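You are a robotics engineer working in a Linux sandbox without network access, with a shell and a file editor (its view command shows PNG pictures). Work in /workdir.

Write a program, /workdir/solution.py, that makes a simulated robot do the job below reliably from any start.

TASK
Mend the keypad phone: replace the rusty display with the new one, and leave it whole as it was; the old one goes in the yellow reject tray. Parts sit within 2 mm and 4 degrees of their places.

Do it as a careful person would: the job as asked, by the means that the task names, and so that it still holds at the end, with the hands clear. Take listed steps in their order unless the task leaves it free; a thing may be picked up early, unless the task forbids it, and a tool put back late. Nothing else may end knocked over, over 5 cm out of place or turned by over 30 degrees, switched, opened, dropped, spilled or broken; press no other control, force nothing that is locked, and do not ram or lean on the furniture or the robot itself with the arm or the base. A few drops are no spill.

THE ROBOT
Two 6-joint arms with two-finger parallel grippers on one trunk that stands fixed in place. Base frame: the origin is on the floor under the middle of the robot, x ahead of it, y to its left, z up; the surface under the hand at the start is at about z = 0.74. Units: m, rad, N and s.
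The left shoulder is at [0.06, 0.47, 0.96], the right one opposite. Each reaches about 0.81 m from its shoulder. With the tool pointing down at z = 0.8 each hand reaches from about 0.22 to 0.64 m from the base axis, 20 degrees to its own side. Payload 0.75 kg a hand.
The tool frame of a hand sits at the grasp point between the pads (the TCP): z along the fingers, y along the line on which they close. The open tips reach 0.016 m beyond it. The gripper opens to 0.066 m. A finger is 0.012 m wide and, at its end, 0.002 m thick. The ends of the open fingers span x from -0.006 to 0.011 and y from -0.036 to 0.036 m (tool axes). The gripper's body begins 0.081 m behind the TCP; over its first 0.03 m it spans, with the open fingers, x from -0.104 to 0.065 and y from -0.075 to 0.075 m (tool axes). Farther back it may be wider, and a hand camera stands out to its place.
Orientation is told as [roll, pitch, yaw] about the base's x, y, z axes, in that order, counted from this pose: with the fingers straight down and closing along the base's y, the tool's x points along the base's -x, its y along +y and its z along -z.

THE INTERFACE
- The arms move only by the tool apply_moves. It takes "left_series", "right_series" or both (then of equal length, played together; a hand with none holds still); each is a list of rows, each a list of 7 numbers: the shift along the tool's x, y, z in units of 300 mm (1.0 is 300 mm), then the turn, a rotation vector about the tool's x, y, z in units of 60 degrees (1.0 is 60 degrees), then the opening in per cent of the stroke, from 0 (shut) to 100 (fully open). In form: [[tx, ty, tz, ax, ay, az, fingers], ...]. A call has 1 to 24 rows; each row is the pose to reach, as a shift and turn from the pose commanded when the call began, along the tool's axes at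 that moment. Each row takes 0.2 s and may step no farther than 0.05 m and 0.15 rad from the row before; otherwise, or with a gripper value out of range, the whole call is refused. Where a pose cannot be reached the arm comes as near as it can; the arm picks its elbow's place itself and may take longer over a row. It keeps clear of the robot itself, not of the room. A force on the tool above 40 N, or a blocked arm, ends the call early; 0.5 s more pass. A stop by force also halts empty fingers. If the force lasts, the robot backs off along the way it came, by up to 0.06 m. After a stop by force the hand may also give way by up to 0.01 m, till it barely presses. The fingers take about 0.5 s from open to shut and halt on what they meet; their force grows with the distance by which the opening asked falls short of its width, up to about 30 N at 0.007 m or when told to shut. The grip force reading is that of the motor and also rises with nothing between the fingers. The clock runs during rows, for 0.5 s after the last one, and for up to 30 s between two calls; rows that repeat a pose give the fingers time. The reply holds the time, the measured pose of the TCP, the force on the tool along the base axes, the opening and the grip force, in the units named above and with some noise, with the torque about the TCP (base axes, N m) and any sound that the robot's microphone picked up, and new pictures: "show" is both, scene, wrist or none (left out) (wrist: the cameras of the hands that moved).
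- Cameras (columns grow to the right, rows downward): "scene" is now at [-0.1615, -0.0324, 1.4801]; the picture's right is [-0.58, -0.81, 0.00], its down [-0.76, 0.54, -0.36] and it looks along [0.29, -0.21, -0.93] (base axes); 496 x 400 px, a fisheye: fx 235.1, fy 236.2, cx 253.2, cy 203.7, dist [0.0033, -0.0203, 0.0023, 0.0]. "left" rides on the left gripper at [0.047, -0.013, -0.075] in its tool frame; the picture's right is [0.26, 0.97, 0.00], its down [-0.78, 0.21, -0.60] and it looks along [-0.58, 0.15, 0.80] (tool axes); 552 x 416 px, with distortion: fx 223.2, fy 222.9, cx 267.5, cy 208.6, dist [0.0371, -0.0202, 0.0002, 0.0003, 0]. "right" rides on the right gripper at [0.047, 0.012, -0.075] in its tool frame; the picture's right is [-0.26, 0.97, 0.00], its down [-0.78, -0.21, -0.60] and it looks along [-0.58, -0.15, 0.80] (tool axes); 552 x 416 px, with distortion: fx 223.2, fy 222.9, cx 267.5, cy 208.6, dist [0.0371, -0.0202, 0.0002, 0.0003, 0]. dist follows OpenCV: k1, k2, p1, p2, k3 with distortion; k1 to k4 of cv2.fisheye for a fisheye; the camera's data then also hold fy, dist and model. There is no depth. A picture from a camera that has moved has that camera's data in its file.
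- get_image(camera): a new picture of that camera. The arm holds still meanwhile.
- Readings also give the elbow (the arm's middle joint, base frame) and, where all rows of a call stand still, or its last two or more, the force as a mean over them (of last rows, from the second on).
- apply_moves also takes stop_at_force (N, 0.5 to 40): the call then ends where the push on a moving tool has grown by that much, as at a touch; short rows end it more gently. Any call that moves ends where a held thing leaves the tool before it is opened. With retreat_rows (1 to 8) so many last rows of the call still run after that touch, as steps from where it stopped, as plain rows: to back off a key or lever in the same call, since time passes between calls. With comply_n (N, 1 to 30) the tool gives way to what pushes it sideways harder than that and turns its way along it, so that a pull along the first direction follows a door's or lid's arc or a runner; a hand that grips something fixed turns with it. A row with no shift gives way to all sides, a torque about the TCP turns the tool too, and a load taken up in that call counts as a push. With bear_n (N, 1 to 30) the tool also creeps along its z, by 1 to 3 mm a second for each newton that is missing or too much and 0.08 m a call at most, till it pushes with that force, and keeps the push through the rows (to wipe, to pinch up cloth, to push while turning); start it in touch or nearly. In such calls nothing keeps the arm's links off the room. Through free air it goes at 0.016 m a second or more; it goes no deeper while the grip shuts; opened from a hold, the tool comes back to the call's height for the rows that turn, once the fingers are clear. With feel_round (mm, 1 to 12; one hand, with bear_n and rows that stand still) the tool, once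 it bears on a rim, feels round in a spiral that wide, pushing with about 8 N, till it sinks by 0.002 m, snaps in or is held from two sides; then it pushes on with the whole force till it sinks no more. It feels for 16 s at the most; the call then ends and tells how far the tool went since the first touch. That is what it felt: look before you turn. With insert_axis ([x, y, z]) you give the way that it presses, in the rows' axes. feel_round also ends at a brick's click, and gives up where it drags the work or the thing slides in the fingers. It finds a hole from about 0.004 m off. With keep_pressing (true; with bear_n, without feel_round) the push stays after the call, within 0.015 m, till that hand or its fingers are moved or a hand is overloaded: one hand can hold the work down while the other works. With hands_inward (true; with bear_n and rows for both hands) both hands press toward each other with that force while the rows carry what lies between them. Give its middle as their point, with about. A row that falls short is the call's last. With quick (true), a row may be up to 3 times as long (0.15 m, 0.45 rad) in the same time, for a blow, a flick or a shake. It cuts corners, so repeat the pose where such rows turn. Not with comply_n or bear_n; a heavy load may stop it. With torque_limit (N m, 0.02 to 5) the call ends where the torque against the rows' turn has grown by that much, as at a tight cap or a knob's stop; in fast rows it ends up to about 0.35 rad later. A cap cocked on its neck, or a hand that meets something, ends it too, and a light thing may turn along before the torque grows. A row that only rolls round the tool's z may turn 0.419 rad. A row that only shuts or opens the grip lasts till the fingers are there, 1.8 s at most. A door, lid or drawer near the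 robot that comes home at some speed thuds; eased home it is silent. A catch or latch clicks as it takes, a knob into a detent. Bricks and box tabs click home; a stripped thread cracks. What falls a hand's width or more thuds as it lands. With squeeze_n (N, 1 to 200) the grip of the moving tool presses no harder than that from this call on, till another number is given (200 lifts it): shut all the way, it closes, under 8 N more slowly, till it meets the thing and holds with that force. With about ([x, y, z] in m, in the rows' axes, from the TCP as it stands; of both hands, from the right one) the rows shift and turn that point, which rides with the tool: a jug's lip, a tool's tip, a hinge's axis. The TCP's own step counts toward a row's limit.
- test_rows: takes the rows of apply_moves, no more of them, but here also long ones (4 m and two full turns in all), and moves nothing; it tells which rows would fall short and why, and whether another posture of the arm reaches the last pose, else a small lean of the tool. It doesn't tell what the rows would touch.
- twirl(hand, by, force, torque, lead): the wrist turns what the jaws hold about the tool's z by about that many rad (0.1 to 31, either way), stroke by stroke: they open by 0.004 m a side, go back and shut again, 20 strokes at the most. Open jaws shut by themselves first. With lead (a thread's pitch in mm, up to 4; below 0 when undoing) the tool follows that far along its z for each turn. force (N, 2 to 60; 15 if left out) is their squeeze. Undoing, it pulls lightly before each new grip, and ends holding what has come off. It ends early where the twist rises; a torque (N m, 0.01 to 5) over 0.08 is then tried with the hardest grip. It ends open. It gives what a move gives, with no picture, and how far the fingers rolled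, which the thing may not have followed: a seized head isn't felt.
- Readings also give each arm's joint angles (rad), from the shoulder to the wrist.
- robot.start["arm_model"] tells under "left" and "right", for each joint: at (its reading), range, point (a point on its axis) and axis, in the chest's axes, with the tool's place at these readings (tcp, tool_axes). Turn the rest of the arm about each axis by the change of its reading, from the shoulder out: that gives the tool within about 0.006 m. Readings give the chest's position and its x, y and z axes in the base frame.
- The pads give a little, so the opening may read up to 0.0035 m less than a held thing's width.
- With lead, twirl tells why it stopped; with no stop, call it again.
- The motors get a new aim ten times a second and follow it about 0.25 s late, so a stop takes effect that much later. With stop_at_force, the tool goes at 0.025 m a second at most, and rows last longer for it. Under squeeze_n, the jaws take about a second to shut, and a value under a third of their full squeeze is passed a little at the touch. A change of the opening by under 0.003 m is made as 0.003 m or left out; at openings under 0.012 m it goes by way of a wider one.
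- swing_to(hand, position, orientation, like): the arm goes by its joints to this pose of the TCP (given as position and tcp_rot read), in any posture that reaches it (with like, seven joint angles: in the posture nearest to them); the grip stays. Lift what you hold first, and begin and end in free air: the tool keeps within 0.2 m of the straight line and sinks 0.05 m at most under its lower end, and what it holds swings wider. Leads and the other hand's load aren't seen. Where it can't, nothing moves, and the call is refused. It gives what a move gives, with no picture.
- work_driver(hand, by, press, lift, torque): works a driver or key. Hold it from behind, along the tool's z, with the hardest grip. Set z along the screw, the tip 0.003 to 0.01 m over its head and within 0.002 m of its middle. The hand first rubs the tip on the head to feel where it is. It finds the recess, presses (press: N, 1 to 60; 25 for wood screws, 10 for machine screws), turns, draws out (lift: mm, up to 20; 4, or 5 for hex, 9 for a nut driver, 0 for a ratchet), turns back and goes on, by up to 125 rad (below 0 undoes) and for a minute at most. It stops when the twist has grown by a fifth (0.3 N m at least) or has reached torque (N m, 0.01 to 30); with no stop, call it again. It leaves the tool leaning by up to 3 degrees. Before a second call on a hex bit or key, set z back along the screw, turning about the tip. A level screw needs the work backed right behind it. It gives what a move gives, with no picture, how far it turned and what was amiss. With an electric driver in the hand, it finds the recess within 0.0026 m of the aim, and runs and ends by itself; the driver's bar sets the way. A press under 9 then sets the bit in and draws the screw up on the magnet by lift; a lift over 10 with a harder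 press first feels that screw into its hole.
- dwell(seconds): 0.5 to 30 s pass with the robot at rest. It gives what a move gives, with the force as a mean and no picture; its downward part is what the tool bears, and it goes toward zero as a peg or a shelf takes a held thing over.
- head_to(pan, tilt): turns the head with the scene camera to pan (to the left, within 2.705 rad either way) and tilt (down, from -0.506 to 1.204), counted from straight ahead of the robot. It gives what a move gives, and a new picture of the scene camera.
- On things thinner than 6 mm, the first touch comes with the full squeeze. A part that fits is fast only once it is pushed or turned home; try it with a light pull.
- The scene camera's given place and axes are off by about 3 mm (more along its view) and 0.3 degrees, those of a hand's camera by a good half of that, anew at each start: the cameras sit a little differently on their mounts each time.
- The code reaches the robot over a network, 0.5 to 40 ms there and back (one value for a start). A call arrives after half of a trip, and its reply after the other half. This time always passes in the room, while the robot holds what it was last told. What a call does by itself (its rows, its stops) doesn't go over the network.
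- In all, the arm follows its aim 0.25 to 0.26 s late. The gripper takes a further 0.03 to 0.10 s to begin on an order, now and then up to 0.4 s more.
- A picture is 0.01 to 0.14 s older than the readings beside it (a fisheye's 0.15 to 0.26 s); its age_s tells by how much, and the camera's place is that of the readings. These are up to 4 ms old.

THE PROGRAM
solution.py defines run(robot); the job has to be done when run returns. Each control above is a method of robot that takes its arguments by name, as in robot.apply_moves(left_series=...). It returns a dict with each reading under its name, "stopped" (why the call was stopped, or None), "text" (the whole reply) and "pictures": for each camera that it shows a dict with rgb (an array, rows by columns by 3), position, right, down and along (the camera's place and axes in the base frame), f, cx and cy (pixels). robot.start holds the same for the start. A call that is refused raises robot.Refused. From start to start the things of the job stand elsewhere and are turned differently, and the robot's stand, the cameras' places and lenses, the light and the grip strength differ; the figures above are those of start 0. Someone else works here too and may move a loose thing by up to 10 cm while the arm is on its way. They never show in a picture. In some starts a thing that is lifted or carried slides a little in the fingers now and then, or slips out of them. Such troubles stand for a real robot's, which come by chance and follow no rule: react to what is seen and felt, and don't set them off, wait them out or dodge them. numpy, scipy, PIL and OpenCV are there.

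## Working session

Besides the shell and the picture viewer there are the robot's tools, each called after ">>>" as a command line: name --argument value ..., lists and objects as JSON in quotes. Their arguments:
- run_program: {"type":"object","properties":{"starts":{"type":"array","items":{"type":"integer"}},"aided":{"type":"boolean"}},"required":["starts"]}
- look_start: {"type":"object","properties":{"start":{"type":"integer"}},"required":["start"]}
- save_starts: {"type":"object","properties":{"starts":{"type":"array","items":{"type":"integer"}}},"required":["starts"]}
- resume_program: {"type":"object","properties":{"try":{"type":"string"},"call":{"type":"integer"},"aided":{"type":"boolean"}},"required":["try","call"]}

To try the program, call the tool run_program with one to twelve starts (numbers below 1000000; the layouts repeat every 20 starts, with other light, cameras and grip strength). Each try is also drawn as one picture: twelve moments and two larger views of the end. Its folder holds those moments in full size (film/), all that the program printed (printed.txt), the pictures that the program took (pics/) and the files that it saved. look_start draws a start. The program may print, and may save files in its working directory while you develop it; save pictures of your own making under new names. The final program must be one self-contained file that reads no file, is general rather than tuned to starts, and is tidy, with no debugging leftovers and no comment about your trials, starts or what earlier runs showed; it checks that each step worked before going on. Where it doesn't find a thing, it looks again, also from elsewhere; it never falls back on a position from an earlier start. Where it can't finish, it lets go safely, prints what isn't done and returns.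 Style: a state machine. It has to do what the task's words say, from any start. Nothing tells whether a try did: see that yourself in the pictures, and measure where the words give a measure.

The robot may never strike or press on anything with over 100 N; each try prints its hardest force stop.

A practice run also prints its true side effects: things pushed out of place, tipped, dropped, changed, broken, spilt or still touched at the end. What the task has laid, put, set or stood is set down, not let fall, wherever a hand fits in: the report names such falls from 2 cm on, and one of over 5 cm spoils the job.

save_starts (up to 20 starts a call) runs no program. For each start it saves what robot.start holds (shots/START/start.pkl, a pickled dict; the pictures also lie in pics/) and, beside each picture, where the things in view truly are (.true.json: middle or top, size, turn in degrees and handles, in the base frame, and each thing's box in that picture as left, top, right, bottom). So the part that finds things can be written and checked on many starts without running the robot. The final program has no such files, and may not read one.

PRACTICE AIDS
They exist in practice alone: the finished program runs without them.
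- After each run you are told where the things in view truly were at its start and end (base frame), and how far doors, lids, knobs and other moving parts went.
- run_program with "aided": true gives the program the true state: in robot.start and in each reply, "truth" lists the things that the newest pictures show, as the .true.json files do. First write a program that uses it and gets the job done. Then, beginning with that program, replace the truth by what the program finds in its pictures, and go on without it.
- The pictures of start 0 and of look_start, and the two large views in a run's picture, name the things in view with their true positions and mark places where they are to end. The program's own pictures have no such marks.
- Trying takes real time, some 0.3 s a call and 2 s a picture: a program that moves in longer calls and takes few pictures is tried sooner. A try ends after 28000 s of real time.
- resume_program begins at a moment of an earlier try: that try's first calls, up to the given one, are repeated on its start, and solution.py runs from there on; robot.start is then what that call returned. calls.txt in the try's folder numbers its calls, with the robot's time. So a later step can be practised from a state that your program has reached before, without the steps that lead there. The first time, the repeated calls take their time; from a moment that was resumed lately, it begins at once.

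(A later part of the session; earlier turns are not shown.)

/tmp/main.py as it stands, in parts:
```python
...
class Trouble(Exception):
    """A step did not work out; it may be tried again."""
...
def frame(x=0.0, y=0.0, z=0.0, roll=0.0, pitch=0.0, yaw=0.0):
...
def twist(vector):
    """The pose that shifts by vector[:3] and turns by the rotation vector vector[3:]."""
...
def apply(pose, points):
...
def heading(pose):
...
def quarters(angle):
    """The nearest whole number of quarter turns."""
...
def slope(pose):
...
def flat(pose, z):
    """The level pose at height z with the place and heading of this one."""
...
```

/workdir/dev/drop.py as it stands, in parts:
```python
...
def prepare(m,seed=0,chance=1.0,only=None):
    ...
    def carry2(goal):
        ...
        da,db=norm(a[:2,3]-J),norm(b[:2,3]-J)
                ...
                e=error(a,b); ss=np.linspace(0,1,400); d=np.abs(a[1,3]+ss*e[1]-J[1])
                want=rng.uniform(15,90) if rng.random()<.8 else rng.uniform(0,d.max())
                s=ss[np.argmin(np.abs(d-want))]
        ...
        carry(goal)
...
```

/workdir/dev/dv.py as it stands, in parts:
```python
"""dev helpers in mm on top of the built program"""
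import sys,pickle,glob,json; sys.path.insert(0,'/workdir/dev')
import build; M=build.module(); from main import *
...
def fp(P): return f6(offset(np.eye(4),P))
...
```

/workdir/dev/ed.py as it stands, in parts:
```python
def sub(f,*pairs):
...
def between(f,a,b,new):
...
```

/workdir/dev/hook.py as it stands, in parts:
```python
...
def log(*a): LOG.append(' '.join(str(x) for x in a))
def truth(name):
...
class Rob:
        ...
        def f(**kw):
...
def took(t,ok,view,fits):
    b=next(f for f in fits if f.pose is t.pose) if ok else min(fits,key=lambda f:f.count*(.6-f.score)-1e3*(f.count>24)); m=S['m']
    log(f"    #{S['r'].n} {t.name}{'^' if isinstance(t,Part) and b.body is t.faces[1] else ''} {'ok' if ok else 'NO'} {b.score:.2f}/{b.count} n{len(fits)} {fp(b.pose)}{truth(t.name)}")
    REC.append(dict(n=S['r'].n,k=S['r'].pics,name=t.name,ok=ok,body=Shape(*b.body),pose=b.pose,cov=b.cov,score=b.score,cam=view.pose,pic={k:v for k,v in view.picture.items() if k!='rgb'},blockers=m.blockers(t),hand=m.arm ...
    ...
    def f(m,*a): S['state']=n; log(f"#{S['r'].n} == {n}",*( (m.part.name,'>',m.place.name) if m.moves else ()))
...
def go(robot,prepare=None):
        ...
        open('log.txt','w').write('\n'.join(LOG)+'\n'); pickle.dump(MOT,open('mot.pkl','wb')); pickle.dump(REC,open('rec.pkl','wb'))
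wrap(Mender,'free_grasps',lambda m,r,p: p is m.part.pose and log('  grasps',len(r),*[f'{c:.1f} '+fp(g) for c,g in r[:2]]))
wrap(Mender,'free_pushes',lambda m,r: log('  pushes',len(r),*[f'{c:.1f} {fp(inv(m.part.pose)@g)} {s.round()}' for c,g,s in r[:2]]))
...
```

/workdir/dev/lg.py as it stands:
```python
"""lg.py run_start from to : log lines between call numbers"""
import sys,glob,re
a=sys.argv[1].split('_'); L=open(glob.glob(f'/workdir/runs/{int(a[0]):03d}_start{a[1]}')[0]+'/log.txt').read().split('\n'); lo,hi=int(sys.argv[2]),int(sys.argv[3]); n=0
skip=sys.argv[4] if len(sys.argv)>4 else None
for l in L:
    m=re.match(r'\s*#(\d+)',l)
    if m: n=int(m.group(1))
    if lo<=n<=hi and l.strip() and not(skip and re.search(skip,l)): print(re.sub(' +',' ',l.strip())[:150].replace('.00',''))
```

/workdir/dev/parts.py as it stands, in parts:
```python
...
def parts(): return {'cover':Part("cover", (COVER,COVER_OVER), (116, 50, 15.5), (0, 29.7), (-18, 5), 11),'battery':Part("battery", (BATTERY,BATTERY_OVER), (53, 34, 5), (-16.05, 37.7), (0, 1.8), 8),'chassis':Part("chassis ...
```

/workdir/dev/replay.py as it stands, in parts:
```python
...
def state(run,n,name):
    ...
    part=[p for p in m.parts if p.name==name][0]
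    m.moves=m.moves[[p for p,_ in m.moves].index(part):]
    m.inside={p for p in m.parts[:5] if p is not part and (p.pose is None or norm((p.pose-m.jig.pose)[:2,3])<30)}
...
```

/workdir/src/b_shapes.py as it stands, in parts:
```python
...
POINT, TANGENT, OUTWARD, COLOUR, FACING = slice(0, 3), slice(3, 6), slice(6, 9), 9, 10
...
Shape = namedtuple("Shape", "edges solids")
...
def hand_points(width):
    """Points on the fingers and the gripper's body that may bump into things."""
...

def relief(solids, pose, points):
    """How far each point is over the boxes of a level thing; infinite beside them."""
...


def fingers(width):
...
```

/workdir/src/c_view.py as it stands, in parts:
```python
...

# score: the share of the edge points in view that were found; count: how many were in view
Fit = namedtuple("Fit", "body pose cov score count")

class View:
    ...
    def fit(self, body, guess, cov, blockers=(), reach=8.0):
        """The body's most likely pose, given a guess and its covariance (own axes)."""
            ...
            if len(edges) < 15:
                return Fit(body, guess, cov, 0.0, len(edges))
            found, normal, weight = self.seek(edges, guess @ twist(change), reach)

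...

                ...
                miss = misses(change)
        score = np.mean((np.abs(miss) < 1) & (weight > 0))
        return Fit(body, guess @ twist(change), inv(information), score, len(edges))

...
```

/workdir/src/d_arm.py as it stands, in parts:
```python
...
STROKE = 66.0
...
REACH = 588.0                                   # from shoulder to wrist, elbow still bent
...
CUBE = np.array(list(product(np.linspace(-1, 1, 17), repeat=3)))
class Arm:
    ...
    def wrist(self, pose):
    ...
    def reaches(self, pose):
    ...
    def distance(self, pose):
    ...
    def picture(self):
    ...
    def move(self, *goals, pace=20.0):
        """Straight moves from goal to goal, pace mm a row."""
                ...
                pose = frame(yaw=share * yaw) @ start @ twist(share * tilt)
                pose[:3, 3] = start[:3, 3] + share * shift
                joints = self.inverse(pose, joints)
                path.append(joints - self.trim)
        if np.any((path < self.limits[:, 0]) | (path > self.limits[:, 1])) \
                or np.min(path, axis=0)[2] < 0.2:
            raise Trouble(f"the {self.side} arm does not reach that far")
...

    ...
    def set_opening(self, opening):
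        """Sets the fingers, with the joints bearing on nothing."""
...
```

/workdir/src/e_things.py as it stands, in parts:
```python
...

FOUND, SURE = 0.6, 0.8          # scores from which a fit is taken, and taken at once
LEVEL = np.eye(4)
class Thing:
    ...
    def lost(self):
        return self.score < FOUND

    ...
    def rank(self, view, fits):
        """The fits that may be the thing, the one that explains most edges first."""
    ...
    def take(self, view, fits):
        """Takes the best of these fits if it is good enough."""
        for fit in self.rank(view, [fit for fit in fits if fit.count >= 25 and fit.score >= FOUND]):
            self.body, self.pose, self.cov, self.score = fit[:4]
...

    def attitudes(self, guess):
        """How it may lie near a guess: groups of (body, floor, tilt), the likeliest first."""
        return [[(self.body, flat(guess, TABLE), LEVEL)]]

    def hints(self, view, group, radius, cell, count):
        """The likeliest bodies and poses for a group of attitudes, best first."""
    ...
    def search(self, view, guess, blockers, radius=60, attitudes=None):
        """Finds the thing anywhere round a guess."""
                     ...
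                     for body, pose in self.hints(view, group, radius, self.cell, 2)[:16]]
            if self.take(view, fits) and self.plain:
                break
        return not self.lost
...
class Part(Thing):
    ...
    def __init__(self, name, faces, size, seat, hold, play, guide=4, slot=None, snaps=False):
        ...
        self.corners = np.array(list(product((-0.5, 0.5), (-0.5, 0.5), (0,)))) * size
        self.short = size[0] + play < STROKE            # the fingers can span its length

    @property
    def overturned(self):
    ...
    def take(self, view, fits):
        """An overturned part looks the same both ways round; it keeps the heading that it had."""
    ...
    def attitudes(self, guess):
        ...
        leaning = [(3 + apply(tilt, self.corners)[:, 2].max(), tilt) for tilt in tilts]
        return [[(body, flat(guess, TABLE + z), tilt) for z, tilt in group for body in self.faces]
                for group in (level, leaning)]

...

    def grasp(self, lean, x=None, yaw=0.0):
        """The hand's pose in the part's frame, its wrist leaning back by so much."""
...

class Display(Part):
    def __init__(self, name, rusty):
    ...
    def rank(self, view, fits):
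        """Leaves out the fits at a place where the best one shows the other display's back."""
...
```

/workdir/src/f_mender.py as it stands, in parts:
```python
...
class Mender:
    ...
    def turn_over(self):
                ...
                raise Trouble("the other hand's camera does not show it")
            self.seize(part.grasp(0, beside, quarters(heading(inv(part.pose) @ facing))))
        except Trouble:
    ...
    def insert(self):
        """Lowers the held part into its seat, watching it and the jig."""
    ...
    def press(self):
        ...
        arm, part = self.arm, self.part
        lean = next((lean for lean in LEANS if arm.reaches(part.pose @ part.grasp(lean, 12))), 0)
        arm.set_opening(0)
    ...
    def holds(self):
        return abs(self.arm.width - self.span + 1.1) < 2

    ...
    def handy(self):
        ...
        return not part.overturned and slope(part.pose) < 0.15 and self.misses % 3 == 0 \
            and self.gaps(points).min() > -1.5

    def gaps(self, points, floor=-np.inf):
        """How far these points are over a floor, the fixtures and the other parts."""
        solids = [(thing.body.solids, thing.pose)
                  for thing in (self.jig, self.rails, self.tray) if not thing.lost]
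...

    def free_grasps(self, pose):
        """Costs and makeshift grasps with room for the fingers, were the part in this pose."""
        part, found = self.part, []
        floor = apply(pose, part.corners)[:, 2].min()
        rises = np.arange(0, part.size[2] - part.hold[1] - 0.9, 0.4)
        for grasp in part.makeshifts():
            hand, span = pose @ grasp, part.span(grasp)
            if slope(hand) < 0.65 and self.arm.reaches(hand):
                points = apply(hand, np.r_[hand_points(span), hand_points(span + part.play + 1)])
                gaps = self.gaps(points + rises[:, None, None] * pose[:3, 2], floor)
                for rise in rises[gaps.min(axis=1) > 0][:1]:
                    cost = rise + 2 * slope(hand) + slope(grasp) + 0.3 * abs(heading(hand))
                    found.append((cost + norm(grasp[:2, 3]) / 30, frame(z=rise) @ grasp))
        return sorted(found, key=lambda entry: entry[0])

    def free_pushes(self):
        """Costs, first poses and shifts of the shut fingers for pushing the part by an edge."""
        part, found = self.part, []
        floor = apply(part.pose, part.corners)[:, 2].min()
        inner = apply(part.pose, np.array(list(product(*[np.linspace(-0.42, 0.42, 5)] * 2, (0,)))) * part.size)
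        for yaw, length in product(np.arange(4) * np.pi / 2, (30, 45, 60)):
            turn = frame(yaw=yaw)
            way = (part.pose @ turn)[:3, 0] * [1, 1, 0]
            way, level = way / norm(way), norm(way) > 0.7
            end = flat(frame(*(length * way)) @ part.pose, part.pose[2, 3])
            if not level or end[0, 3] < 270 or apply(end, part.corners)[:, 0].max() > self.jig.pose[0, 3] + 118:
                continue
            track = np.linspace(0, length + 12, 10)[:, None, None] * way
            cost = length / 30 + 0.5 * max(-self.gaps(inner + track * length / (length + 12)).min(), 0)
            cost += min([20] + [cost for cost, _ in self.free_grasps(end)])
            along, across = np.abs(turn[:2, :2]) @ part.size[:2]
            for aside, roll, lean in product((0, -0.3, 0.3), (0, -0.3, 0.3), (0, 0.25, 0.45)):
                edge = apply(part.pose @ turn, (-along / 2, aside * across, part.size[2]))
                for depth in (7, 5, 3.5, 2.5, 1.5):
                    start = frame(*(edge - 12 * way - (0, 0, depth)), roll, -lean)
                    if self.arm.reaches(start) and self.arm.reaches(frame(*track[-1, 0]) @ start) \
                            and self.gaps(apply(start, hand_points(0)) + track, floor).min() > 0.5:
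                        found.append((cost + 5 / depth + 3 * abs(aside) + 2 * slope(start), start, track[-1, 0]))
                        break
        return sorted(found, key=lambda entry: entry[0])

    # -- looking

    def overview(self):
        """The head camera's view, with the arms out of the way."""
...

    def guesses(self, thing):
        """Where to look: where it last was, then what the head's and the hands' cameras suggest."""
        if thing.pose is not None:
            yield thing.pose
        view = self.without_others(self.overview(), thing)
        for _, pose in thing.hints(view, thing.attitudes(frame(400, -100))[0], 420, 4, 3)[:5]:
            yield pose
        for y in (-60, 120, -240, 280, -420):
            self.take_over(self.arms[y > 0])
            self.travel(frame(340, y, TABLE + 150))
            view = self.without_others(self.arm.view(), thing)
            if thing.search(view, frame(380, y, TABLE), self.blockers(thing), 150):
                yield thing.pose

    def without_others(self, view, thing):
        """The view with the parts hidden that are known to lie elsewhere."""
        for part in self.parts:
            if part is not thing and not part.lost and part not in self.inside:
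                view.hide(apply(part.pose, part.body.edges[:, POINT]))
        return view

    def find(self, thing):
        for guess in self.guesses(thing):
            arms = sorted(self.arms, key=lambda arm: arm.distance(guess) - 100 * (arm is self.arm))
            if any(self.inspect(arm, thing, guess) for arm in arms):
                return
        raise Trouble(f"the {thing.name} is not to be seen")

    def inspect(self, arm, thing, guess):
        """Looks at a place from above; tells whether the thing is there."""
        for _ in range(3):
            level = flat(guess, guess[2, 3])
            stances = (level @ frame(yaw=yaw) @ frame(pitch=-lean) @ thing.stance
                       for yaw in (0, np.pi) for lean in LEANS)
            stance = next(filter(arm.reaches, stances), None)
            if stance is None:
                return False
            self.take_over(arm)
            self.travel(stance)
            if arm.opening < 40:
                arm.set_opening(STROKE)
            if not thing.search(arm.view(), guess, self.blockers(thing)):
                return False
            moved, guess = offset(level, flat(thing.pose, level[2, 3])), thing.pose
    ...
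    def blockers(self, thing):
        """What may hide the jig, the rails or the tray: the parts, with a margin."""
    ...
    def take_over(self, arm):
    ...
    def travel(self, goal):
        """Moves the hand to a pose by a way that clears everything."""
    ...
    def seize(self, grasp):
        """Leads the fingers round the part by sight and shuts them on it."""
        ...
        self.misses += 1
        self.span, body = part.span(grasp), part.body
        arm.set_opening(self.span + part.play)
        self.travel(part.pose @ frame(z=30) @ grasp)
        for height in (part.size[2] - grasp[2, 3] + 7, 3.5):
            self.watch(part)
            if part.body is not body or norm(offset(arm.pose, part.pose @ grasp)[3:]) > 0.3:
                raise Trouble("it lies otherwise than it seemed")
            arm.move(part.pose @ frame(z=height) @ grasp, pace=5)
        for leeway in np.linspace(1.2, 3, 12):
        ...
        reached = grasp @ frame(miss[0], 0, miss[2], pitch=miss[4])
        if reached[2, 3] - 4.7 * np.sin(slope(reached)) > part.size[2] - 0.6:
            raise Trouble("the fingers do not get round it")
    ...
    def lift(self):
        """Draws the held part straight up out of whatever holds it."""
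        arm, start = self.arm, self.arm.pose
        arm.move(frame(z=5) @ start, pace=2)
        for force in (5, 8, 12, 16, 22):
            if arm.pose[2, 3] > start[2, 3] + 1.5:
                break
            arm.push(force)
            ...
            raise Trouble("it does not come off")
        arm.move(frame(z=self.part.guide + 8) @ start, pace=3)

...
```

```bash
cd /workdir && cat > /tmp/e.py <<'E'
import sys; sys.path.insert(0,'/workdir/dev')
from ed import *
sub('src/c_view.py',
'''# score: the share of the edge points in view that were found; count: how many were in view
Fit = namedtuple("Fit", "body pose cov score count")''',
'''# score: the share of the edge points in view that were found; count: how many were in view;
# firm: the same share for the body's ends or its sides, whichever did worse
Fit = namedtuple("Fit", "body pose cov score count firm")''',
'return Fit(body, guess, cov, 0.0, len(edges))','return Fit(body, guess, cov, 0.0, len(edges), 0.0)',
'''        score = np.mean((np.abs(miss) < 1) & (weight > 0))
        return Fit(body, guess @ twist(change), inv(information), score, len(edges))''',
'''        hits, sides = (np.abs(miss) < 1) & (weight > 0), np.abs(edges[:, OUTWARD][:, :2])
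        return Fit(body, guess @ twist(change), inv(information), hits.mean(), len(edges),
                   np.min(hits @ sides / (sides.sum(axis=0) + 5)))''')
sub('src/d_arm.py',
'''                pose[:3, 3] = start[:3, 3] + share * shift
''','''                pose[:3, 3] = start[:3, 3] + share * shift
                stretch = self.wrist(pose) - self.points[1]
                excess = max(norm(stretch) - REACH - 2, 0)
                pose[:3, 3] -= excess * stretch / norm(stretch)
''',
'''        if np.any((path < self.limits[:, 0]) | (path > self.limits[:, 1])) \\
                or np.min(path, axis=0)[2] < 0.2:
''','''        if excess > 20 or np.any((path < self.limits[:, 0]) | (path > self.limits[:, 1])):
''')
sub('src/e_things.py',
'''FOUND, SURE = 0.6, 0.8          # scores from which a fit is taken, and taken at once''',
'''KEPT, FOUND, SURE = 0.6, 0.7, 0.8   # scores for following a thing, finding it, and trusting it''',
'return self.score < FOUND','return self.score < KEPT',
'''        for fit in self.rank(view, [fit for fit in fits if fit.count >= 25 and fit.score >= FOUND]):''',
'''        for fit in self.rank(view, [fit for fit in fits if fit.count >= 25 and fit.score >= KEPT]):''',
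'''            if self.take(view, fits) and self.plain:
''','''            good = [fit for fit in fits if fit.score > FOUND and fit.count > 45 and fit.firm > 0.45]
            if self.take(view, good) and self.plain:
''',
'''    def attitudes(self, guess):
        angles =''','''    def attitudes(self, guess):
        faces = self.faces if self.handled else self.faces[:1]
        angles =''',
'''for z, tilt in group for body in self.faces]
                for group in (level, leaning)]''','''for z, tilt in group for body in faces]
                for group in (level, leaning)[:len(faces)]]''',
'''        self.short = size[0] + play < STROKE            # the fingers can span its length
''','''        self.short = size[0] + play < STROKE            # the fingers can span its length
        self.handled = False                            # until then it lies level and upright
''')
between('src/e_things.py','    def grasp(self, lean','class Display','''    def grasp(self, lean, x=None, z=None, roll=0.0, yaw=0.0):
        """The hand's pose in the part's frame, its wrist leaning back by so much."""
        x, z = self.hold if x is None else (x, z)
        middle = frame(yaw=yaw) @ frame(x, 0, self.size[2] / 2, roll)
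        z += 4.7 * abs(np.sin(lean)) - self.span(middle) / 2 * abs(np.tan(roll))
        return middle @ frame(z=z - self.size[2] / 2, pitch=-lean)

    def span(self, grasp):
        """Its width between the fingers."""
        return np.abs(grasp[:3, 1]) @ self.size

    def bite(self, grasp):
        """How far the fingertips reach past the top edges of its sides."""
        across = np.r_[np.abs(grasp[:2, 1]).round(), 0]
        edges = grasp[:3, 3] * ((1, 1, 0) - across) + np.outer((-1, 1), across * (self.size / 2 - 0.6))
        edges[:, 2] = 0.4 - np.minimum(relief(self.body.solids, LEVEL, edges), 0)
        return apply(inv(grasp), edges)[:, 2].min() + 4.7 * abs(grasp[2, 0])

    def makeshifts(self, pose):
        """Grasps all round it, each off its middle so that another hand has room beside."""
        places = (-9, 9) if self.short else (-10, 10, -28, 28, -46, 46)
        for yaw in np.arange(0, 4, 1 if self.short else 2) * np.pi / 2:
            tilt = np.arcsin((pose @ frame(yaw=yaw))[2, 1])
            rolls = {np.clip(-share * tilt, -0.4, 0.4).round(1) for share in (0, 0.5, 1)}
            for lean, x, roll in product((0, -0.25, 0.25, -0.5, 0.5), places, rolls):
                yield self.grasp(lean, x, max(self.size[2] - 10, -1.5), roll, yaw)


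''')
sub('src/b_shapes.py','def relief(','''def way_in(grasp):
    """The direction from which fingers come to this grasp: square to the part, and between them."""
    return grasp[:3, :3] @ (grasp[2, :3] * (1, 0, 1))


def relief(''')
sub('src/f_mender.py',
"self.seize(part.grasp(0, beside, quarters(heading(inv(part.pose) @ facing))))",
"""yaw = quarters(heading(inv(part.pose) @ facing))
            self.seize(part.grasp(0, beside, part.hold[1], yaw=yaw))""",
"arm.reaches(part.pose @ part.grasp(lean, 12))","arm.reaches(part.pose @ part.grasp(lean, 12, 0))",
"return abs(self.arm.width - self.span + 1.1) < 2","return abs(self.arm.width - self.span + 1.1) < 2.5",
"            and self.gaps(points).min() > -1.5","            and self.gaps(points, part.pose).min() > -1.2",
'''    def gaps(self, points, floor=-np.inf):
        """How far these points are over a floor, the fixtures and the other parts."""
''','''    def gaps(self, points, pose):
        """How far these points are over all that is round the part, were it in this pose."""
        floor = min(apply(pose, self.part.corners)[:, 2].min(), TABLE + 2)
''',
'''        self.span, body = part.span(grasp), part.body
        arm.set_opening(self.span + part.play)
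        self.travel(part.pose @ frame(z=30) @ grasp)
        for height in (part.size[2] - grasp[2, 3] + 7, 3.5):
''','''        self.span, body, part.handled = part.span(grasp), part.body, True
        arm.set_opening(self.span + part.play)
        self.travel(part.pose @ frame(*30 * way_in(grasp)) @ grasp)
        for height in (part.size[2] - grasp[2, 3] + self.span / 2 * abs(grasp[2, 1]) + 7, 3.5):
''',
"arm.move(part.pose @ frame(z=height) @ grasp, pace=5)","arm.move(part.pose @ frame(*height * way_in(grasp)) @ grasp, pace=5)",
"if reached[2, 3] - 4.7 * np.sin(slope(reached)) > part.size[2] - 0.6:","if part.bite(reached) < 0.4:",
'''        arm, start = self.arm, self.arm.pose
        arm.move(frame(z=5) @ start, pace=2)
''','''        arm, start = self.arm, self.arm.pose
        _, y, z = (inv(self.jig.pose) @ start @ self.grip)[:3, 3]
        away = frame(*self.jig.pose[:3, 1] * np.sign(y) * (12 if abs(y) < 70 and z < 22 else 0))
        arm.move(frame(z=5) @ start, pace=2)
''',
'''        """Draws the held part straight up out of whatever holds it."""''',
'''        """Draws the held part up out of whatever holds it, and out from under the phone."""''',
"arm.move(frame(z=self.part.guide + 8) @ start, pace=3)","arm.move(away @ arm.pose, away @ frame(z=self.part.guide + 8) @ start, pace=3)",
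)
between('src/f_mender.py','    def free_grasps','    # -- looking','''    def free_grasps(self, pose):
        """Costs and makeshift grasps with room for the fingers, were the part in this pose."""
        part, found = self.part, []
        for grasp in part.makeshifts(pose):
            hand, span, bite = pose @ grasp, part.span(grasp), part.bite(grasp)
            if slope(hand) > 0.6 or not self.arm.reaches(hand):
                continue
            rises = np.arange(0, bite - 0.7, 0.6)[:, None, None] * way_in(grasp)
            points = apply(grasp, np.r_[hand_points(span), hand_points(span + part.play + 1)])
            for rise in rises[self.gaps(apply(pose, points + rises), pose).min(axis=1) > 0][:1, 0]:
                cost = 4 / min(bite - norm(rise), 4) + 2 * slope(hand) + 2 * slope(grasp)
                cost += 0.3 * abs(heading(hand)) + norm(grasp[:2, 3]) / 30
                found.append((cost, frame(*rise) @ grasp))
        return sorted(found, key=lambda entry: entry[0])

    def free_pushes(self):
        """Costs, first poses and shifts of the shut fingers for pushing the part by an edge."""
        part, found = self.part, []
        inner = apply(part.pose, CUBE[8::51] * (0.42, 0.42, 0) * part.size)
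        for yaw, length in product(np.arange(4) * np.pi / 2, (30, 45, 60)):
            turn = frame(yaw=yaw)
            way = (part.pose @ turn)[:3, 0] * [1, 1, 0]
            way, level = way / norm(way), norm(way) > 0.7
            end = flat(frame(*length * way) @ part.pose, part.pose[2, 3])
            if not level or end[0, 3] < 270 or apply(end, part.corners)[:, 0].max() > self.jig.pose[0, 3] + 118:
                continue
            track = np.linspace(0, length + 12, 10)[:, None, None] * way
            cost = length / 30 + 0.5 * max(-self.gaps(inner + track * length / (length + 12), end).min(), 0)
            cost += min([20] + [cost for cost, _ in self.free_grasps(end)])
            along, across = np.abs(turn[:2, :2]) @ part.size[:2]
            for aside, roll, lean in product((0, -0.3, 0.3), (0, -0.3, 0.3), (0, 0.25, 0.45)):
                edge = apply(part.pose @ turn, (-along / 2, aside * across, 0))
                edge[2] += 0.4 - relief(part.body.solids, part.pose, edge)
                for depth in (7, 5, 3.5, 2.5, 1.5):
                    start = frame(*(edge - 12 * way - (0, 0, depth)), roll, -lean)
                    if self.arm.reaches(start) and self.arm.reaches(frame(*track[-1, 0]) @ start) \\
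                            and self.gaps(apply(start, hand_points(0)) + track, part.pose).min() > 0.5:
                        found.append((cost + 5 / depth + 3 * abs(aside) + 2 * slope(start), start, track[-1, 0]))
                        break
        return sorted(found, key=lambda entry: entry[0])

''')
between('src/f_mender.py','    def guesses','    def without_others','''    def guesses(self, thing):
        """Where to look: where it last was, round there, where the head's camera hints, anywhere."""
        if thing.pose is not None:
            last = thing.pose
            yield last, FOUND
            yield from self.scan(thing, *last[:2, 3])
        view, tried = self.without_others(self.overview(), thing), []
        for _, pose in thing.hints(view, thing.attitudes(frame(400, -100))[0], 420, 4, 4):
            if len(tried) < 5 and all(norm((pose - other)[:2, 3]) > 40 for other in tried):
                tried.append(pose)
                yield pose, SURE
        for x, y in product((380, 520), (-60, 120, -240, 280, -420)):
            yield from self.scan(thing, x, y)

    def scan(self, thing, x, y):
        """Searches a wide stretch of the table from high up."""
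        stances = [frame(x - back, y, TABLE + 150, pitch=-back / 400) for back in (40, 80, 120)]
        for stance, arm in product(stances, self.nearest(stances[0])):
            if arm.reaches(stance):
                view = self.without_others(self.view_from(arm, stance), thing)
                if thing.search(view, frame(x, y, TABLE), self.blockers(thing), 140):
                    yield thing.pose, SURE
                return

    def nearest(self, pose):
        """The arms, the one that is best placed for this pose first."""
        return sorted(self.arms, key=lambda arm: arm.distance(pose) - 100 * (arm is self.arm))

    def view_from(self, arm, stance):
        self.take_over(arm)
        self.travel(stance)
        if arm.opening < 40:
            arm.set_opening(STROKE)
        return arm.view()

''')
between('src/f_mender.py','    def find(self','    def inspect','''    def find(self, thing):
        for guess, needed in self.guesses(thing):
            if any(self.inspect(arm, thing, guess) and thing.score > needed for arm in self.nearest(guess)):
                return
        raise Trouble(f"the {thing.name} is not to be seen")

''')
sub('src/f_mender.py','''            self.take_over(arm)
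            self.travel(stance)
            if arm.opening < 40:
                arm.set_opening(STROKE)
            if not thing.search(arm.view(), guess, self.blockers(thing)):
''','''            if not thing.search(self.view_from(arm, stance), guess, self.blockers(thing)):
''',"inner = apply(part.pose, CUBE[8::51] * (0.42, 0.42, 0) * part.size)",
"inner = apply(part.pose, np.array(list(product(*[np.linspace(-0.42, 0.42, 5)] * 2, (0,)))) * part.size)")
sub('dev/hook.py',"""    b=next(f for f in fits if f.pose is t.pose) if ok""","""    if not fits: log(f"    #{S['r'].n} {t.name} NO 0/0 n0{truth(t.name)}"); fits=[Fit(t.body,t.pose if t.pose is not None else LEVEL,t.cov,0,0,0)]; return REC.append(dict(n=S['r'].n,k=S['r'].pics,name=t.name,ok=False,body=Shape(*t.body),pose=fits[0].pose,cov=t.cov,score=0,cam=view.pose,pic={k:v for k,v in view.picture.items() if k!='rgb'},blockers=[],hand=S['m'].arm.pose,width=S['m'].arm.width,side=S['m'].arm.side,state=S.get('state'),held=False,truth=S.get('truth')))
    b=next(f for f in fits if f.pose is t.pose) if ok""","{b.score:.2f}/{b.count} n{len(fits)}","{b.score:.2f}/{b.count}/{b.firm:.1f} n{len(fits)}",
"""f'{c:.1f} '+fp(g) for c,g in r[:2]""","""f'{c:.1f} b{m.part.bite(g):.1f} '+fp(g) for c,g in r[:2]""")
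sub('dev/replay.py',"m.moves=m.moves[","part.handled=True; m.moves=m.moves[")
E
python3 /tmp/e.py && python3 dev/replay.py 28_8:368:board 28_8:394:board 28_11:333:board 28_7:960:board 28_6:284:board 27_6:148:chassis 27_8:43:cover 27_9:53:cover 27_11:120:battery 27_11:319:chassis
```

```text
28_8:368:board  1.00 [-6.63 -46.39 4.90 | 280 -8 3] handy False
  grasps 0
  pushes 60 6.5 [65.99 -1.09 -3.78 | -282 -2 -38] [-72.  -3.  -0.] 6.6 [65.99 -1.09 -3.78 | -282 -2 -38] [-57.  -2.  -0.] 2.7s
28_8:394:board  1.00 [-73.06 -55.25 3.51 | 211 -4 2] handy False
  grasps 10 5.9 b1.0 [-46.00 -1.09 -3.86 | -200 0 0] 6.8 b1.0 [-46.00 -1.09 -3.86 | 0 314 3126]
  pushes 101 5.0 [65.99 -0.82 -3.83 | -210 -2 -37] [-42.  -2.  -0.] 5.4 [65.99 -0.82 -3.83 | -210 -2 -37] [-72.  -3.  -0.] 2.8s
28_11:333:board  1.00 [-55.87 -63.49 4.09 | -194 -2 -16] handy False
  grasps 0
  pushes 53 6.1 [65.98 0.74 -3.90 | 188 6 8] [-57.   0.  -0.] 6.2 [65.98 0.74 -3.90 | 188 6 8] [-42.   0.  -0.] 2.8s
28_7:960:board  1.00 [-76.28 -55.49 3.62 | 202 -4 5] handy False
  grasps 10 5.9 b1.0 [-46.00 -1.09 -3.86 | -200 0 0] 6.8 b1.0 [-46.00 -1.09 -3.86 | 0 314 3126]
  pushes 100 5.3 [66.00 -0.47 -2.35 | -199 4 46] [-57.   3.   0.] 5.8 [66.00 -0.47 -2.35 | -199 4 46] [-42.   2.   0.] 4.0s
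28_6:284:board ^ 1.00 [-51.70 -81.40 -0.00 | 10 1 37] handy False
  grasps 0
  pushes 0 4.2s
27_6:148:chassis  1.00 [-15.12 -79.77 8.02 | -377 -3 2] handy False
  grasps 35 2.4 b3.0 [-10.00 1.02 -2.54 | 200 0 0] 3.0 b3.0 [28.00 1.02 -2.54 | 200 0 0]
  pushes 153 6.6 [68.00 0.04 -0.11 | 376 13 -58] [-42.  -2.  -0.] 7.1 [68.00 0.04 -0.11 | 376 13 -58] [-57.  -3.  -0.] 3.9s
27_8:43:cover ^ 1.00 [4.38 -60.32 13.00 | 6 -204 -3047] handy False
  grasps 0
  pushes 174 3.2 [-69.85 1.14 8.54 | 15 201 3010] [-42.  -5.   0.] 3.7 [-69.85 1.14 8.54 | 388 175 2971] [-42.  -5.   0.] 4.0s
27_9:53:cover  1.00 [-0.43 -57.05 7.53 | -11 -35 -2] handy False
  grasps 0
  pushes 198 4.4 [-70.11 0.13 8.24 | -16 -13 37] [72. -3. -0.] 4.5 [-70.11 0.13 8.24 | -16 -13 37] [57. -2. -0.] 3.4s
27_11:120:battery ^ 1.00 [-27.23 -62.46 0.31 | -38 -278 -2990] handy False
  grasps 12 2.4 b6.5 [-0.00 -9.00 -0.34 | -196 196 1562] 2.5 b6.5 [-0.00 -9.00 -0.34 | -196 -196 -1562]
  pushes 75 5.7 [-38.56 -0.25 -1.36 | 32 278 2982] [-42.  -6.   0.] 6.4 [-38.56 -0.25 -1.36 | 32 278 2982] [-56.  -8.   0.] 4.7s
27_11:319:chassis  0.90 [-10.34 -43.78 16.67 | 630 -28 -109] handy False
  grasps 0
  pushes 133 4.9 [68.02 -1.18 -1.61 | -632 23 100] [-57.   6.   0.] 5.0 [68.02 -1.18 -1.61 | -632 23 100] [-42.   4.   0.] 4.7s
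```

```bash
cd /workdir && sed -i 's/want=rng.uniform(15,90) if rng.random()<.8/want=rng.uniform(0,90) if rng.random()<.8/' dev/drop.py && cat > solution.py <<'E'
import sys; sys.path.insert(0,'/workdir/dev')
import hook,drop
def run(robot): hook.go(robot,lambda m: drop.prepare(m,seed=1,only=('board','rusty display','new display')))
E
echo ok
```

```text
ok
```

>>> run_program --starts '[9,12,13,14,15,16]' --aided true

```text
start 9: the program ran to its end; ended at 597 s after 522 calls; force stops 0; side effects: none; picture: runs/029_start9/film.png
truly, at the start (base frame, m): new display middle [0.493, 0.017, 0.757], turned -75.0 degrees; front shell middle [0.435, -0.21, 0.771], turned -90.0 degrees; battery cover middle [0.435, -0.21, 0.778], turned -90.0 degrees; rejects top [0.355, -0.02, 0.744], turned -87.0 degrees; yellow reject tray middle [0.355, -0.02, 0.751], turned -87.0 degrees; parts board middle [0.405, -0.41, 0.747], turned -90.0 degrees; parts board middle [0.493, 0.017, 0.747], turned -74.0 degrees; leaflet middle [0.673, -0.197, 0.873], turned -91.0 degrees; yellow lead middle [0.339, 0.275, 0.742]; orange keypad phone middle [0.596, 0.228, 0.772], turned -90.0 degrees; brown pin plug middle [0.485, 0.372, 0.744], turned -90.0 degrees; purple phone middle [0.617, 0.316, 0.772], turned -90.0 degrees
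truly, at the end (base frame, m): new display middle [0.456, -0.21, 0.771], turned -90.0 degrees; phone board middle [0.409, -0.356, 0.757], turned -86.0 degrees; blue battery middle [0.408, -0.44, 0.758], turned -86.0 degrees; front shell middle [0.435, -0.21, 0.771], turned -90.0 degrees; inner chassis middle [0.409, -0.4, 0.76], turned -86.0 degrees; battery cover middle [0.4, -0.5, 0.763], turned -90.0 degrees; rusty display middle [0.36, -0.017, 0.746], turned 93.0 degrees; rejects top [0.36, -0.017, 0.744], turned -87.0 degrees; parts board middle [0.407, -0.417, 0.747], turned -89.0 degrees; yellow lead middle [0.339, 0.275, 0.742]; green phone middle [0.614, 0.404, 0.772], turned -90.0 degrees; purple phone middle [0.617, 0.316, 0.772], turned -90.0 degrees; orange keypad phone middle [0.596, 0.228, 0.772], turned -90.0 degrees; leaflet middle [0.673, -0.197, 0.873], turned -91.0 degrees; yellow reject tray middle [0.36, -0.017, 0.751], turned -87.0 degrees
board to rails: let fall
board to rails: the right arm stopped: stopped in row 5 (right hand): the held thing left the tool; the commanded pose is now the measured one
board to rails: the fingers do not get round it
board to rails: the fingers do not get round it
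rusty display to reject tray: let fall
new display to jig: let fall
board to jig: there is no room to grip or push it
board to jig: there is no room to grip or push it
board to jig: there is no room to grip or push it
board to jig: there is no room to grip or push it
board to jig: there is no room to grip or push it
board to jig: there is no room to grip or push it
not done: board to jig
not done: chassis to jig
not done: battery to jig
not done: cover to jig

start 12: the program ran to its end; ended at 415 s after 331 calls; force stops 0; side effects: none; picture: runs/029_start12/film.png
truly, at the start (base frame, m): new display middle [0.426, 0.072, 0.757], turned -83.0 degrees; front shell middle [0.385, -0.11, 0.771], turned -90.0 degrees; battery cover middle [0.385, -0.11, 0.778], turned -90.0 degrees; rejects top [0.305, 0.08, 0.744], turned -87.0 degrees; yellow reject tray middle [0.305, 0.08, 0.751], turned -87.0 degrees; parts board middle [0.426, 0.072, 0.747], turned -82.0 degrees; parts board middle [0.355, -0.31, 0.747], turned -90.0 degrees; leaflet middle [0.652, -0.067, 0.873], turned -79.0 degrees; yellow small plug middle [0.431, 0.354, 0.744], turned -90.0 degrees; orange keypad phone middle [0.546, 0.328, 0.772], turned -90.0 degrees; yellow lead middle [0.289, 0.375, 0.742]; yellow wide plug middle [0.431, 0.396, 0.744], turned -90.0 degrees
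truly, at the end (base frame, m): new display middle [0.426, 0.072, 0.757], turned -83.0 degrees; phone board middle [0.374, -0.164, 0.746], turned -90.0 degrees; blue battery middle [0.355, -0.332, 0.758], turned -90.0 degrees; front shell middle [0.385, -0.11, 0.771], turned -90.0 degrees; inner chassis middle [0.354, -0.275, 0.76], turned -90.0 degrees; battery cover middle [0.352, -0.393, 0.763], turned -90.0 degrees; rusty display middle [0.406, -0.11, 0.771], turned -90.0 degrees; rejects top [0.305, 0.08, 0.744], turned -87.0 degrees; yellow lead middle [0.289, 0.375, 0.742]; parts board middle [0.355, -0.31, 0.747], turned -90.0 degrees; yellow wide plug middle [0.431, 0.396, 0.744], turned -90.0 degrees; yellow small plug middle [0.431, 0.354, 0.744], turned -90.0 degrees; brown pin plug middle [0.435, 0.472, 0.744], turned -90.0 degrees; orange keypad phone middle [0.546, 0.328, 0.772], turned -90.0 degrees; purple phone middle [0.567, 0.416, 0.772], turned -90.0 degrees; green phone middle [0.564, 0.504, 0.772], turned -90.0 degrees
board to rails: let fall
not done: board to rails
not done: rusty display to reject tray
not done: new display to jig
not done: board to jig
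not done: chassis to jig
not done: battery to jig
not done: cover to jig

start 13: the program ran to its end; ended at 2677 s after 1105 calls; force stops 0; side effects: none; picture: runs/029_start13/film.png
truly, at the start (base frame, m): new display middle [0.422, 0.195, 0.757], turned -125.0 degrees; front shell middle [0.435, -0.06, 0.771], turned -90.0 degrees; battery cover middle [0.435, -0.06, 0.778], turned -90.0 degrees; rejects top [0.372, 0.066, 0.744], turned 6.0 degrees; parts board middle [0.405, -0.26, 0.747], turned -90.0 degrees; yellow reject tray middle [0.372, 0.066, 0.751], turned 6.0 degrees; leaflet middle [0.714, -0.122, 0.873], turned -103.0 degrees; parts board middle [0.422, 0.195, 0.747], turned -124.0 degrees
truly, at the end (base frame, m): new display middle [0.422, 0.195, 0.757], turned -125.0 degrees; phone board middle [0.412, -0.162, 0.757], turned -90.0 degrees; blue battery middle [0.405, -0.282, 0.758], turned -91.0 degrees; front shell middle [0.435, -0.06, 0.771], turned -90.0 degrees; inner chassis middle [0.405, -0.226, 0.76], turned -90.0 degrees; battery cover middle [0.405, -0.342, 0.763], turned -91.0 degrees; rusty display middle [0.324, -0.048, 0.763], turned -91.0 degrees; rejects top [0.372, 0.066, 0.744], turned 6.0 degrees; yellow lead middle [0.339, 0.425, 0.742]; parts board middle [0.405, -0.26, 0.747], turned -90.0 degrees; yellow small plug middle [0.481, 0.404, 0.744], turned -90.0 degrees; yellow wide plug middle [0.48, 0.446, 0.744], turned -90.0 degrees; brown pin plug middle [0.485, 0.522, 0.744], turned -90.0 degrees; parts board middle [0.422, 0.195, 0.747], turned -124.0 degrees; orange keypad phone middle [0.596, 0.378, 0.772], turned -90.0 degrees; purple phone middle [0.617, 0.466, 0.772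], turned -90.0 degrees
board to rails: let fall
rusty display to reject tray: let fall
rusty display to reject tray: the rusty display is not to be seen
rusty display to reject tray: the rusty display is not to be seen
rusty display to reject tray: the rusty display is not to be seen
rusty display to reject tray: the rusty display is not to be seen
rusty display to reject tray: the rusty display is not to be seen
rusty display to reject tray: the rusty display is not to be seen
rusty display to reject tray: the rusty display is not to be seen
rusty display to reject tray: the rusty display is not to be seen
rusty display to reject tray: the rusty display is not to be seen
rusty display to reject tray: the rusty display is not to be seen
rusty display to reject tray: the rusty display is not to be seen
not done: rusty display to reject tray
not done: new display to jig
not done: board to jig
not done: chassis to jig
not done: battery to jig
not done: cover to jig

start 14: the program ran to its end; ended at 674 s after 427 calls; force stops 1, the hardest at 40 N; side effects: none; picture: runs/029_start14/film.png
truly, at the start (base frame, m): new display middle [0.431, 0.076, 0.757], turned -97.0 degrees; front shell middle [0.385, -0.11, 0.771], turned -90.0 degrees; battery cover middle [0.385, -0.11, 0.778], turned -90.0 degrees; rejects top [0.305, 0.08, 0.744], turned -87.0 degrees; yellow reject tray middle [0.305, 0.08, 0.751], turned -87.0 degrees; parts board middle [0.431, 0.076, 0.747], turned -96.0 degrees; parts board middle [0.355, -0.31, 0.747], turned -90.0 degrees; leaflet middle [0.643, -0.088, 0.873], turned -95.0 degrees; yellow small plug middle [0.431, 0.354, 0.744], turned -90.0 degrees; orange keypad phone middle [0.546, 0.328, 0.772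], turned -90.0 degrees; yellow lead middle [0.289, 0.375, 0.742]; yellow wide plug middle [0.431, 0.396, 0.744], turned -90.0 degrees
truly, at the end (base frame, m): new display middle [0.431, 0.076, 0.757], turned -97.0 degrees; phone board middle [0.362, -0.214, 0.757], turned -88.0 degrees; blue battery middle [0.358, -0.342, 0.758], turned -88.0 degrees; front shell middle [0.385, -0.11, 0.771], turned -90.0 degrees; inner chassis middle [0.357, -0.289, 0.76], turned -88.0 degrees; battery cover middle [0.36, -0.399, 0.763], turned -88.0 degrees; rusty display middle [0.4, -0.017, 0.742], turned 88.0 degrees; rejects top [0.305, 0.08, 0.744], turned -87.0 degrees; yellow lead middle [0.289, 0.375, 0.742]; parts board middle [0.357, -0.322, 0.747], turned -88.0 degrees; orange keypad phone middle [0.546, 0.328, 0.772], turned -90.0 degrees; purple phone middle [0.567, 0.416, 0.772], turned -90.0 degrees; green phone middle [0.564, 0.504, 0.772], turned -90.0 degrees; yellow reject tray middle [0.305, 0.08, 0.751], turned -87.0 degrees; parts board middle [0.431, 0.076, 0.747], turned -96.0 degrees
board to rails: let fall
board to rails: the right arm stopped: stopped in row 2 (right hand): the force on the tool passed its limit at 40 N (the readings are from after the stop); the commanded pose is now the measured one
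board to rails: the right arm stopped: stopped in row 5 (right hand): the held thing left the tool; the commanded pose is now the measured one
board to rails: the fingers do not get round it
rusty display to reject tray: let fall
rusty display to reject tray: the other hand's camera does not show it
rusty display to reject tray: the other hand's camera does not show it
rusty display to reject tray: the other hand's camera does not show it
rusty display to reject tray: the other hand's camera does not show it
rusty display to reject tray: the other hand's camera does not show it
not done: rusty display to reject tray
not done: new display to jig
not done: board to jig
not done: chassis to jig
not done: battery to jig
not done: cover to jig

start 15: the program ran to its end; ended at 678 s after 592 calls; force stops 0; side effects: none; picture: runs/029_start15/film.png
truly, at the start (base frame, m): new display middle [0.476, 0.085, 0.757], turned -76.0 degrees; front shell middle [0.385, -0.11, 0.771], turned -90.0 degrees; battery cover middle [0.385, -0.11, 0.778], turned -90.0 degrees; rejects top [0.305, 0.08, 0.744], turned -87.0 degrees; parts board middle [0.355, -0.31, 0.747], turned -90.0 degrees; yellow reject tray middle [0.305, 0.08, 0.751], turned -87.0 degrees; parts board middle [0.476, 0.085, 0.747], turned -75.0 degrees; leaflet middle [0.694, -0.094, 0.873], turned -85.0 degrees; yellow lead middle [0.289, 0.375, 0.742]
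truly, at the end (base frame, m): new display middle [0.406, -0.11, 0.771], turned -90.0 degrees; phone board middle [0.317, -0.179, 0.75], turned -94.0 degrees; blue battery middle [0.368, -0.327, 0.758], turned -96.0 degrees; front shell middle [0.385, -0.11, 0.771], turned -90.0 degrees; inner chassis middle [0.373, -0.271, 0.76], turned -96.0 degrees; battery cover middle [0.362, -0.389, 0.763], turned -95.0 degrees; rusty display middle [0.306, 0.08, 0.746], turned -179.0 degrees; rejects top [0.305, 0.08, 0.744], turned -87.0 degrees; yellow lead middle [0.289, 0.375, 0.742]; parts board middle [0.37, -0.306, 0.747], turned -96.0 degrees; orange keypad phone middle [0.546, 0.328, 0.772], turned -90.0 degrees; purple phone middle [0.567, 0.416, 0.772], turned -90.0 degrees; green phone middle [0.564, 0.504, 0.772], turned -90.0 degrees; yellow reject tray middle [0.305, 0.08, 0.751], turned -87.0 degrees; parts board middle [0.476, 0.085, 0.747], turned -75.0 degrees
board to rails: let fall
rusty display to reject tray: let fall
new display to jig: let fall
board to jig: let fall
board to jig: the fingers did not close on it
not done: board to jig
not done: chassis to jig
not done: battery to jig
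not done: cover to jig

start 16: the program ran to its end; ended at 655 s after 675 calls; force stops 0; side effects: none; picture: runs/029_start16/film.png
truly, at the start (base frame, m): new display middle [0.467, 0.061, 0.757], turned -82.0 degrees; front shell middle [0.385, -0.11, 0.771], turned -90.0 degrees; battery cover middle [0.385, -0.11, 0.778], turned -90.0 degrees; rejects top [0.305, 0.08, 0.744], turned -87.0 degrees; yellow reject tray middle [0.305, 0.08, 0.751], turned -87.0 degrees; parts board middle [0.355, -0.31, 0.747], turned -90.0 degrees; parts board middle [0.467, 0.061, 0.747], turned -81.0 degrees; yellow lead middle [0.289, 0.375, 0.742]; orange keypad phone middle [0.546, 0.328, 0.772], turned -90.0 degrees; leaflet middle [0.652, 0.004, 0.873], turned -84.0 degrees; purple phone middle [0.567, 0.416, 0.772], turned -90.0 degrees
truly, at the end (base frame, m): new display middle [0.406, -0.11, 0.771], turned -90.0 degrees; front shell middle [0.385, -0.11, 0.771], turned -90.0 degrees; battery cover middle [0.385, -0.11, 0.778], turned -90.0 degrees; rusty display middle [0.305, 0.083, 0.746], turned -41.0 degrees; rejects top [0.304, 0.081, 0.744], turned -87.0 degrees; parts board middle [0.355, -0.31, 0.747], turned -90.0 degrees; yellow lead middle [0.289, 0.375, 0.742]; yellow wide plug middle [0.431, 0.396, 0.744], turned -90.0 degrees; brown pin plug middle [0.435, 0.472, 0.744], turned -90.0 degrees; orange keypad phone middle [0.546, 0.328, 0.772], turned -90.0 degrees; purple phone middle [0.567, 0.416, 0.772], turned -90.0 degrees; green phone middle [0.564, 0.504, 0.772], turned -90.0 degrees; yellow reject tray middle [0.304, 0.081, 0.751], turned -87.0 degrees
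board to rails: let fall
rusty display to reject tray: let fall
new display to jig: let fall
board to jig: let fall
```

```bash
cd /workdir; python3 dev/sm.py 29
```

```text
029_9  cov:L bat:L cha:L boa:L[d-55 t14 z0]SNSNS<SLIP>#187S<fingers do not get round it>#202S<fingers do not get round it>#218SNSL rus:L[d32 t165 z0^]SL new:LI[d13 t3 z30]Ig boa:SNSN<there is no room to grip or push i>#486SN<there is no room to grip or push i>#492SN<there is no room to grip or push i>#498SN<there is no room to grip or push i>#504SN<there is no room to grip or push i>#510SN<there is no room to grip or push i>#516 END#519 !!!!
029_12  cov:L bat:L cha:L boa:L[d-53 t12 z0]SNSNSNSNSNSNSNSNSNSN END#328 !!!!!!!
029_13  cov:L bat:L cha:L boa:L[d-75 t34 z0]SNSNSNSL rus:L[d12 t90 z0 NO]<rusty display is not to be seen>#343<rusty display is not to be seen>#419<rusty display is not to be seen>#495<rusty display is not to be seen>#571<rusty display is not to be seen>#649<rusty display is not to be seen>#724<rusty display is not to be seen>#799<rusty display is not to be seen>#872<rusty display is not to be seen>#945<rusty display is not to be seen>#1023<rusty display is not to be seen>#1099 END#1102 !!!!!!
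029_14  cov:L bat:L cha:L boa:L[d-29 t14 z0]SNS<FORCE>#176SL<SLIP>#197S<fingers do not get round it>#215SL rus:L[d27 t166 z0^]SL<other hand's camera does not show >#326<other hand's camera does not show >#351<other hand's camera does not show >#367<other hand's camera does not show >#392<other hand's camera does not show >#421 END#424 !!!!!!
029_15  cov:L bat:L cha:L boa:L[d-44 t0 z7]SNSL rus:L[d8 t5 z29]L new:LI[d115 t0 z0]Ig boa:I[d-86 t31 z0]SNSNSNSNSNSNSNSNS<fingers did not close on it>#584 END#589 !!!!
029_16  cov:L bat:L cha:L boa:L[d-14 t11 z33]SL rus:L[d11 t0 z30]L new:LI[d45 t10 z0]SLIg boa:I[d-2 t0 z37]Ig cha:IgP bat:SIg cov:IgP END#672 
```

```bash
cd /workdir && python3 dev/lg.py 29_12 115 165 '== (look|salv)|jig ok|rails ok|open' | cut -c1-135 | head -48; python3 dev/ov.py x 29_12:122 29_12:130 29_15:500 29_9:484 29_13:262 29_14:320
```

```text
#116 board ok 1/211/1.0 n1 [387.23 -113.71 773.92 | -2 -5 -39] T[ 385 -110] z773 y0 t0
seen board pick [0.04 -0.01 0.09 | -2 -1 -2] 0.87
#118 board ok 1/198/1.0 n1 [387.35 -113.79 774.10 | -3 -5 -37] T[ 385 -110] z773 y0 t0
-- lift
move [0.27 0.07 -0.15 | -2 -0 -1] f [-0.4 -0.1 -2.2]
move [-0.46 0.20 -0.23 | 1 -1 -0] f [ 0.8 1.4 -1.8]
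#120 == lay board > rails
move [0.17 0.31 0.04 | -2 -5 0] f [ 0.3 0.1 -1.6]
move [-0.50 0.51 -0.37 | 1 1 2] f [ 3.3 2.9 -2.2]
DROP board -53
PRINT board to rails: let fall
#123 == recover board > rails
-- release
move [0.09 0.27 -0.27 | 0 -1 -1] f [-0.1 -0.7 -2. ]
move [0.19 -0.09 0.30 | -3 -1 1] f [ 0.4 0.5 -2.9]
#128 board ok 1/214/1.0 n6 [374.87 -168.45 742.57 | 224 -12 -35] T[ 373 -164] z740 y0 t12
grasps 0
#129 == nudge board > rails
pushes 64 9.3 [-66.03 -0.85 -3.70 | -224 12 35] [72. -3. 0.] 9.3 [65.97 -0.89 -3.90 | -224 12 35] [-72. 3. -0.]
move [-0.11 0.36 -0.17 | -3 2 0] f [0.1 0.2 1.1]
move [0.76 0.12 0.48 | 2 3 -1] f [-0.8 0.4 1.6]
-- touch_down
move [-0.94 -0.24 -0.25 | -1 2 -3] f [0.1 0.1 1.6]
steer [-0.93 -0.35 -0.02 | -1 2 -2] f [0.1 0.5 1.1]
steer [-1.45 -1.18 -0.99 | -3 4 -2] f [ 0.5 -0.3 1. ]
steer [0.78 0.76 0.73 | -3 4 -2] f [-1.3 -1.4 0.3]
steer [0.97 1.05 0.66 | -4 6 -1] f [-2.3 -2. 2.7]
steer [1.14 0.88 2.06 | -1 1 -2] f [-1. 0.4 11.6]
move [-6.71 1.41 3.04 | -6 4 2] f [-11.4 -8.6 18.1]
move [-14.45 1.78 3.24 | -15 22 17] f [-17. -13.9 26.8]
move [2.73 0.07 -0.48 | 2 -2 -0] f [-0.1 0.2 -2. ]
move [0.40 0.59 -0.78 | -0 1 1] f [ 0.3 -0.1 -2. ]
move [-0.27 -0.75 0.57 | -3 -2 1] f [-2.7 -2.4 0.1]
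#146 board ok 1/178/0.9 n6 [374.78 -165.94 744.10 | 220 -13 -36] T[ 373 -164] z740 y0 t12
move [-0.36 0.12 -0.73 | -3 -1 6] f [ 2.8 1.9 -1.2]
#148 board ok 1/214/1.0 n7 [374.58 -168.45 744.14 | 223 -11 -36] T[ 373 -164] z740 y0 t12
grasps 0
#149 == nudge board > rails
pushes 67 7.1 [-66.03 -0.84 -3.72 | -223 11 36] [72. -3. 0.] 7.1 [65.97 -0.88 -3.89 | -223 11 36] [-72. 3. -0.]
move [-0.36 0.26 0.74 | 4 -1 -6] f [ 2. 2.2 -1.4]
move [-1.02 -0.98 -0.80 | -3 5 4] f [ 0. -0.2 0.8]
-- touch_down
move [-0.21 -0.72 0.05 | -6 2 2] f [-0.3 -0.1 1.4]
steer [-0.49 -0.43 -0.12 | -7 2 0] f [ 0.4 -0.1 1.4]
steer [-0.17 -0.33 -0.48 | -7 2 2] f [0. 0.5 0.6]
steer [-0.17 -0.53 0.04 | -7 2 2] f [-0.7 0. 0.9]
steer [-0.64 -1.01 -0.23 | -5 2 2] f [0.3 0. 1.7]
steer [-0.92 -1.19 0.36 | -12 6 2] f [-3.9 -5.4 6.4]
```

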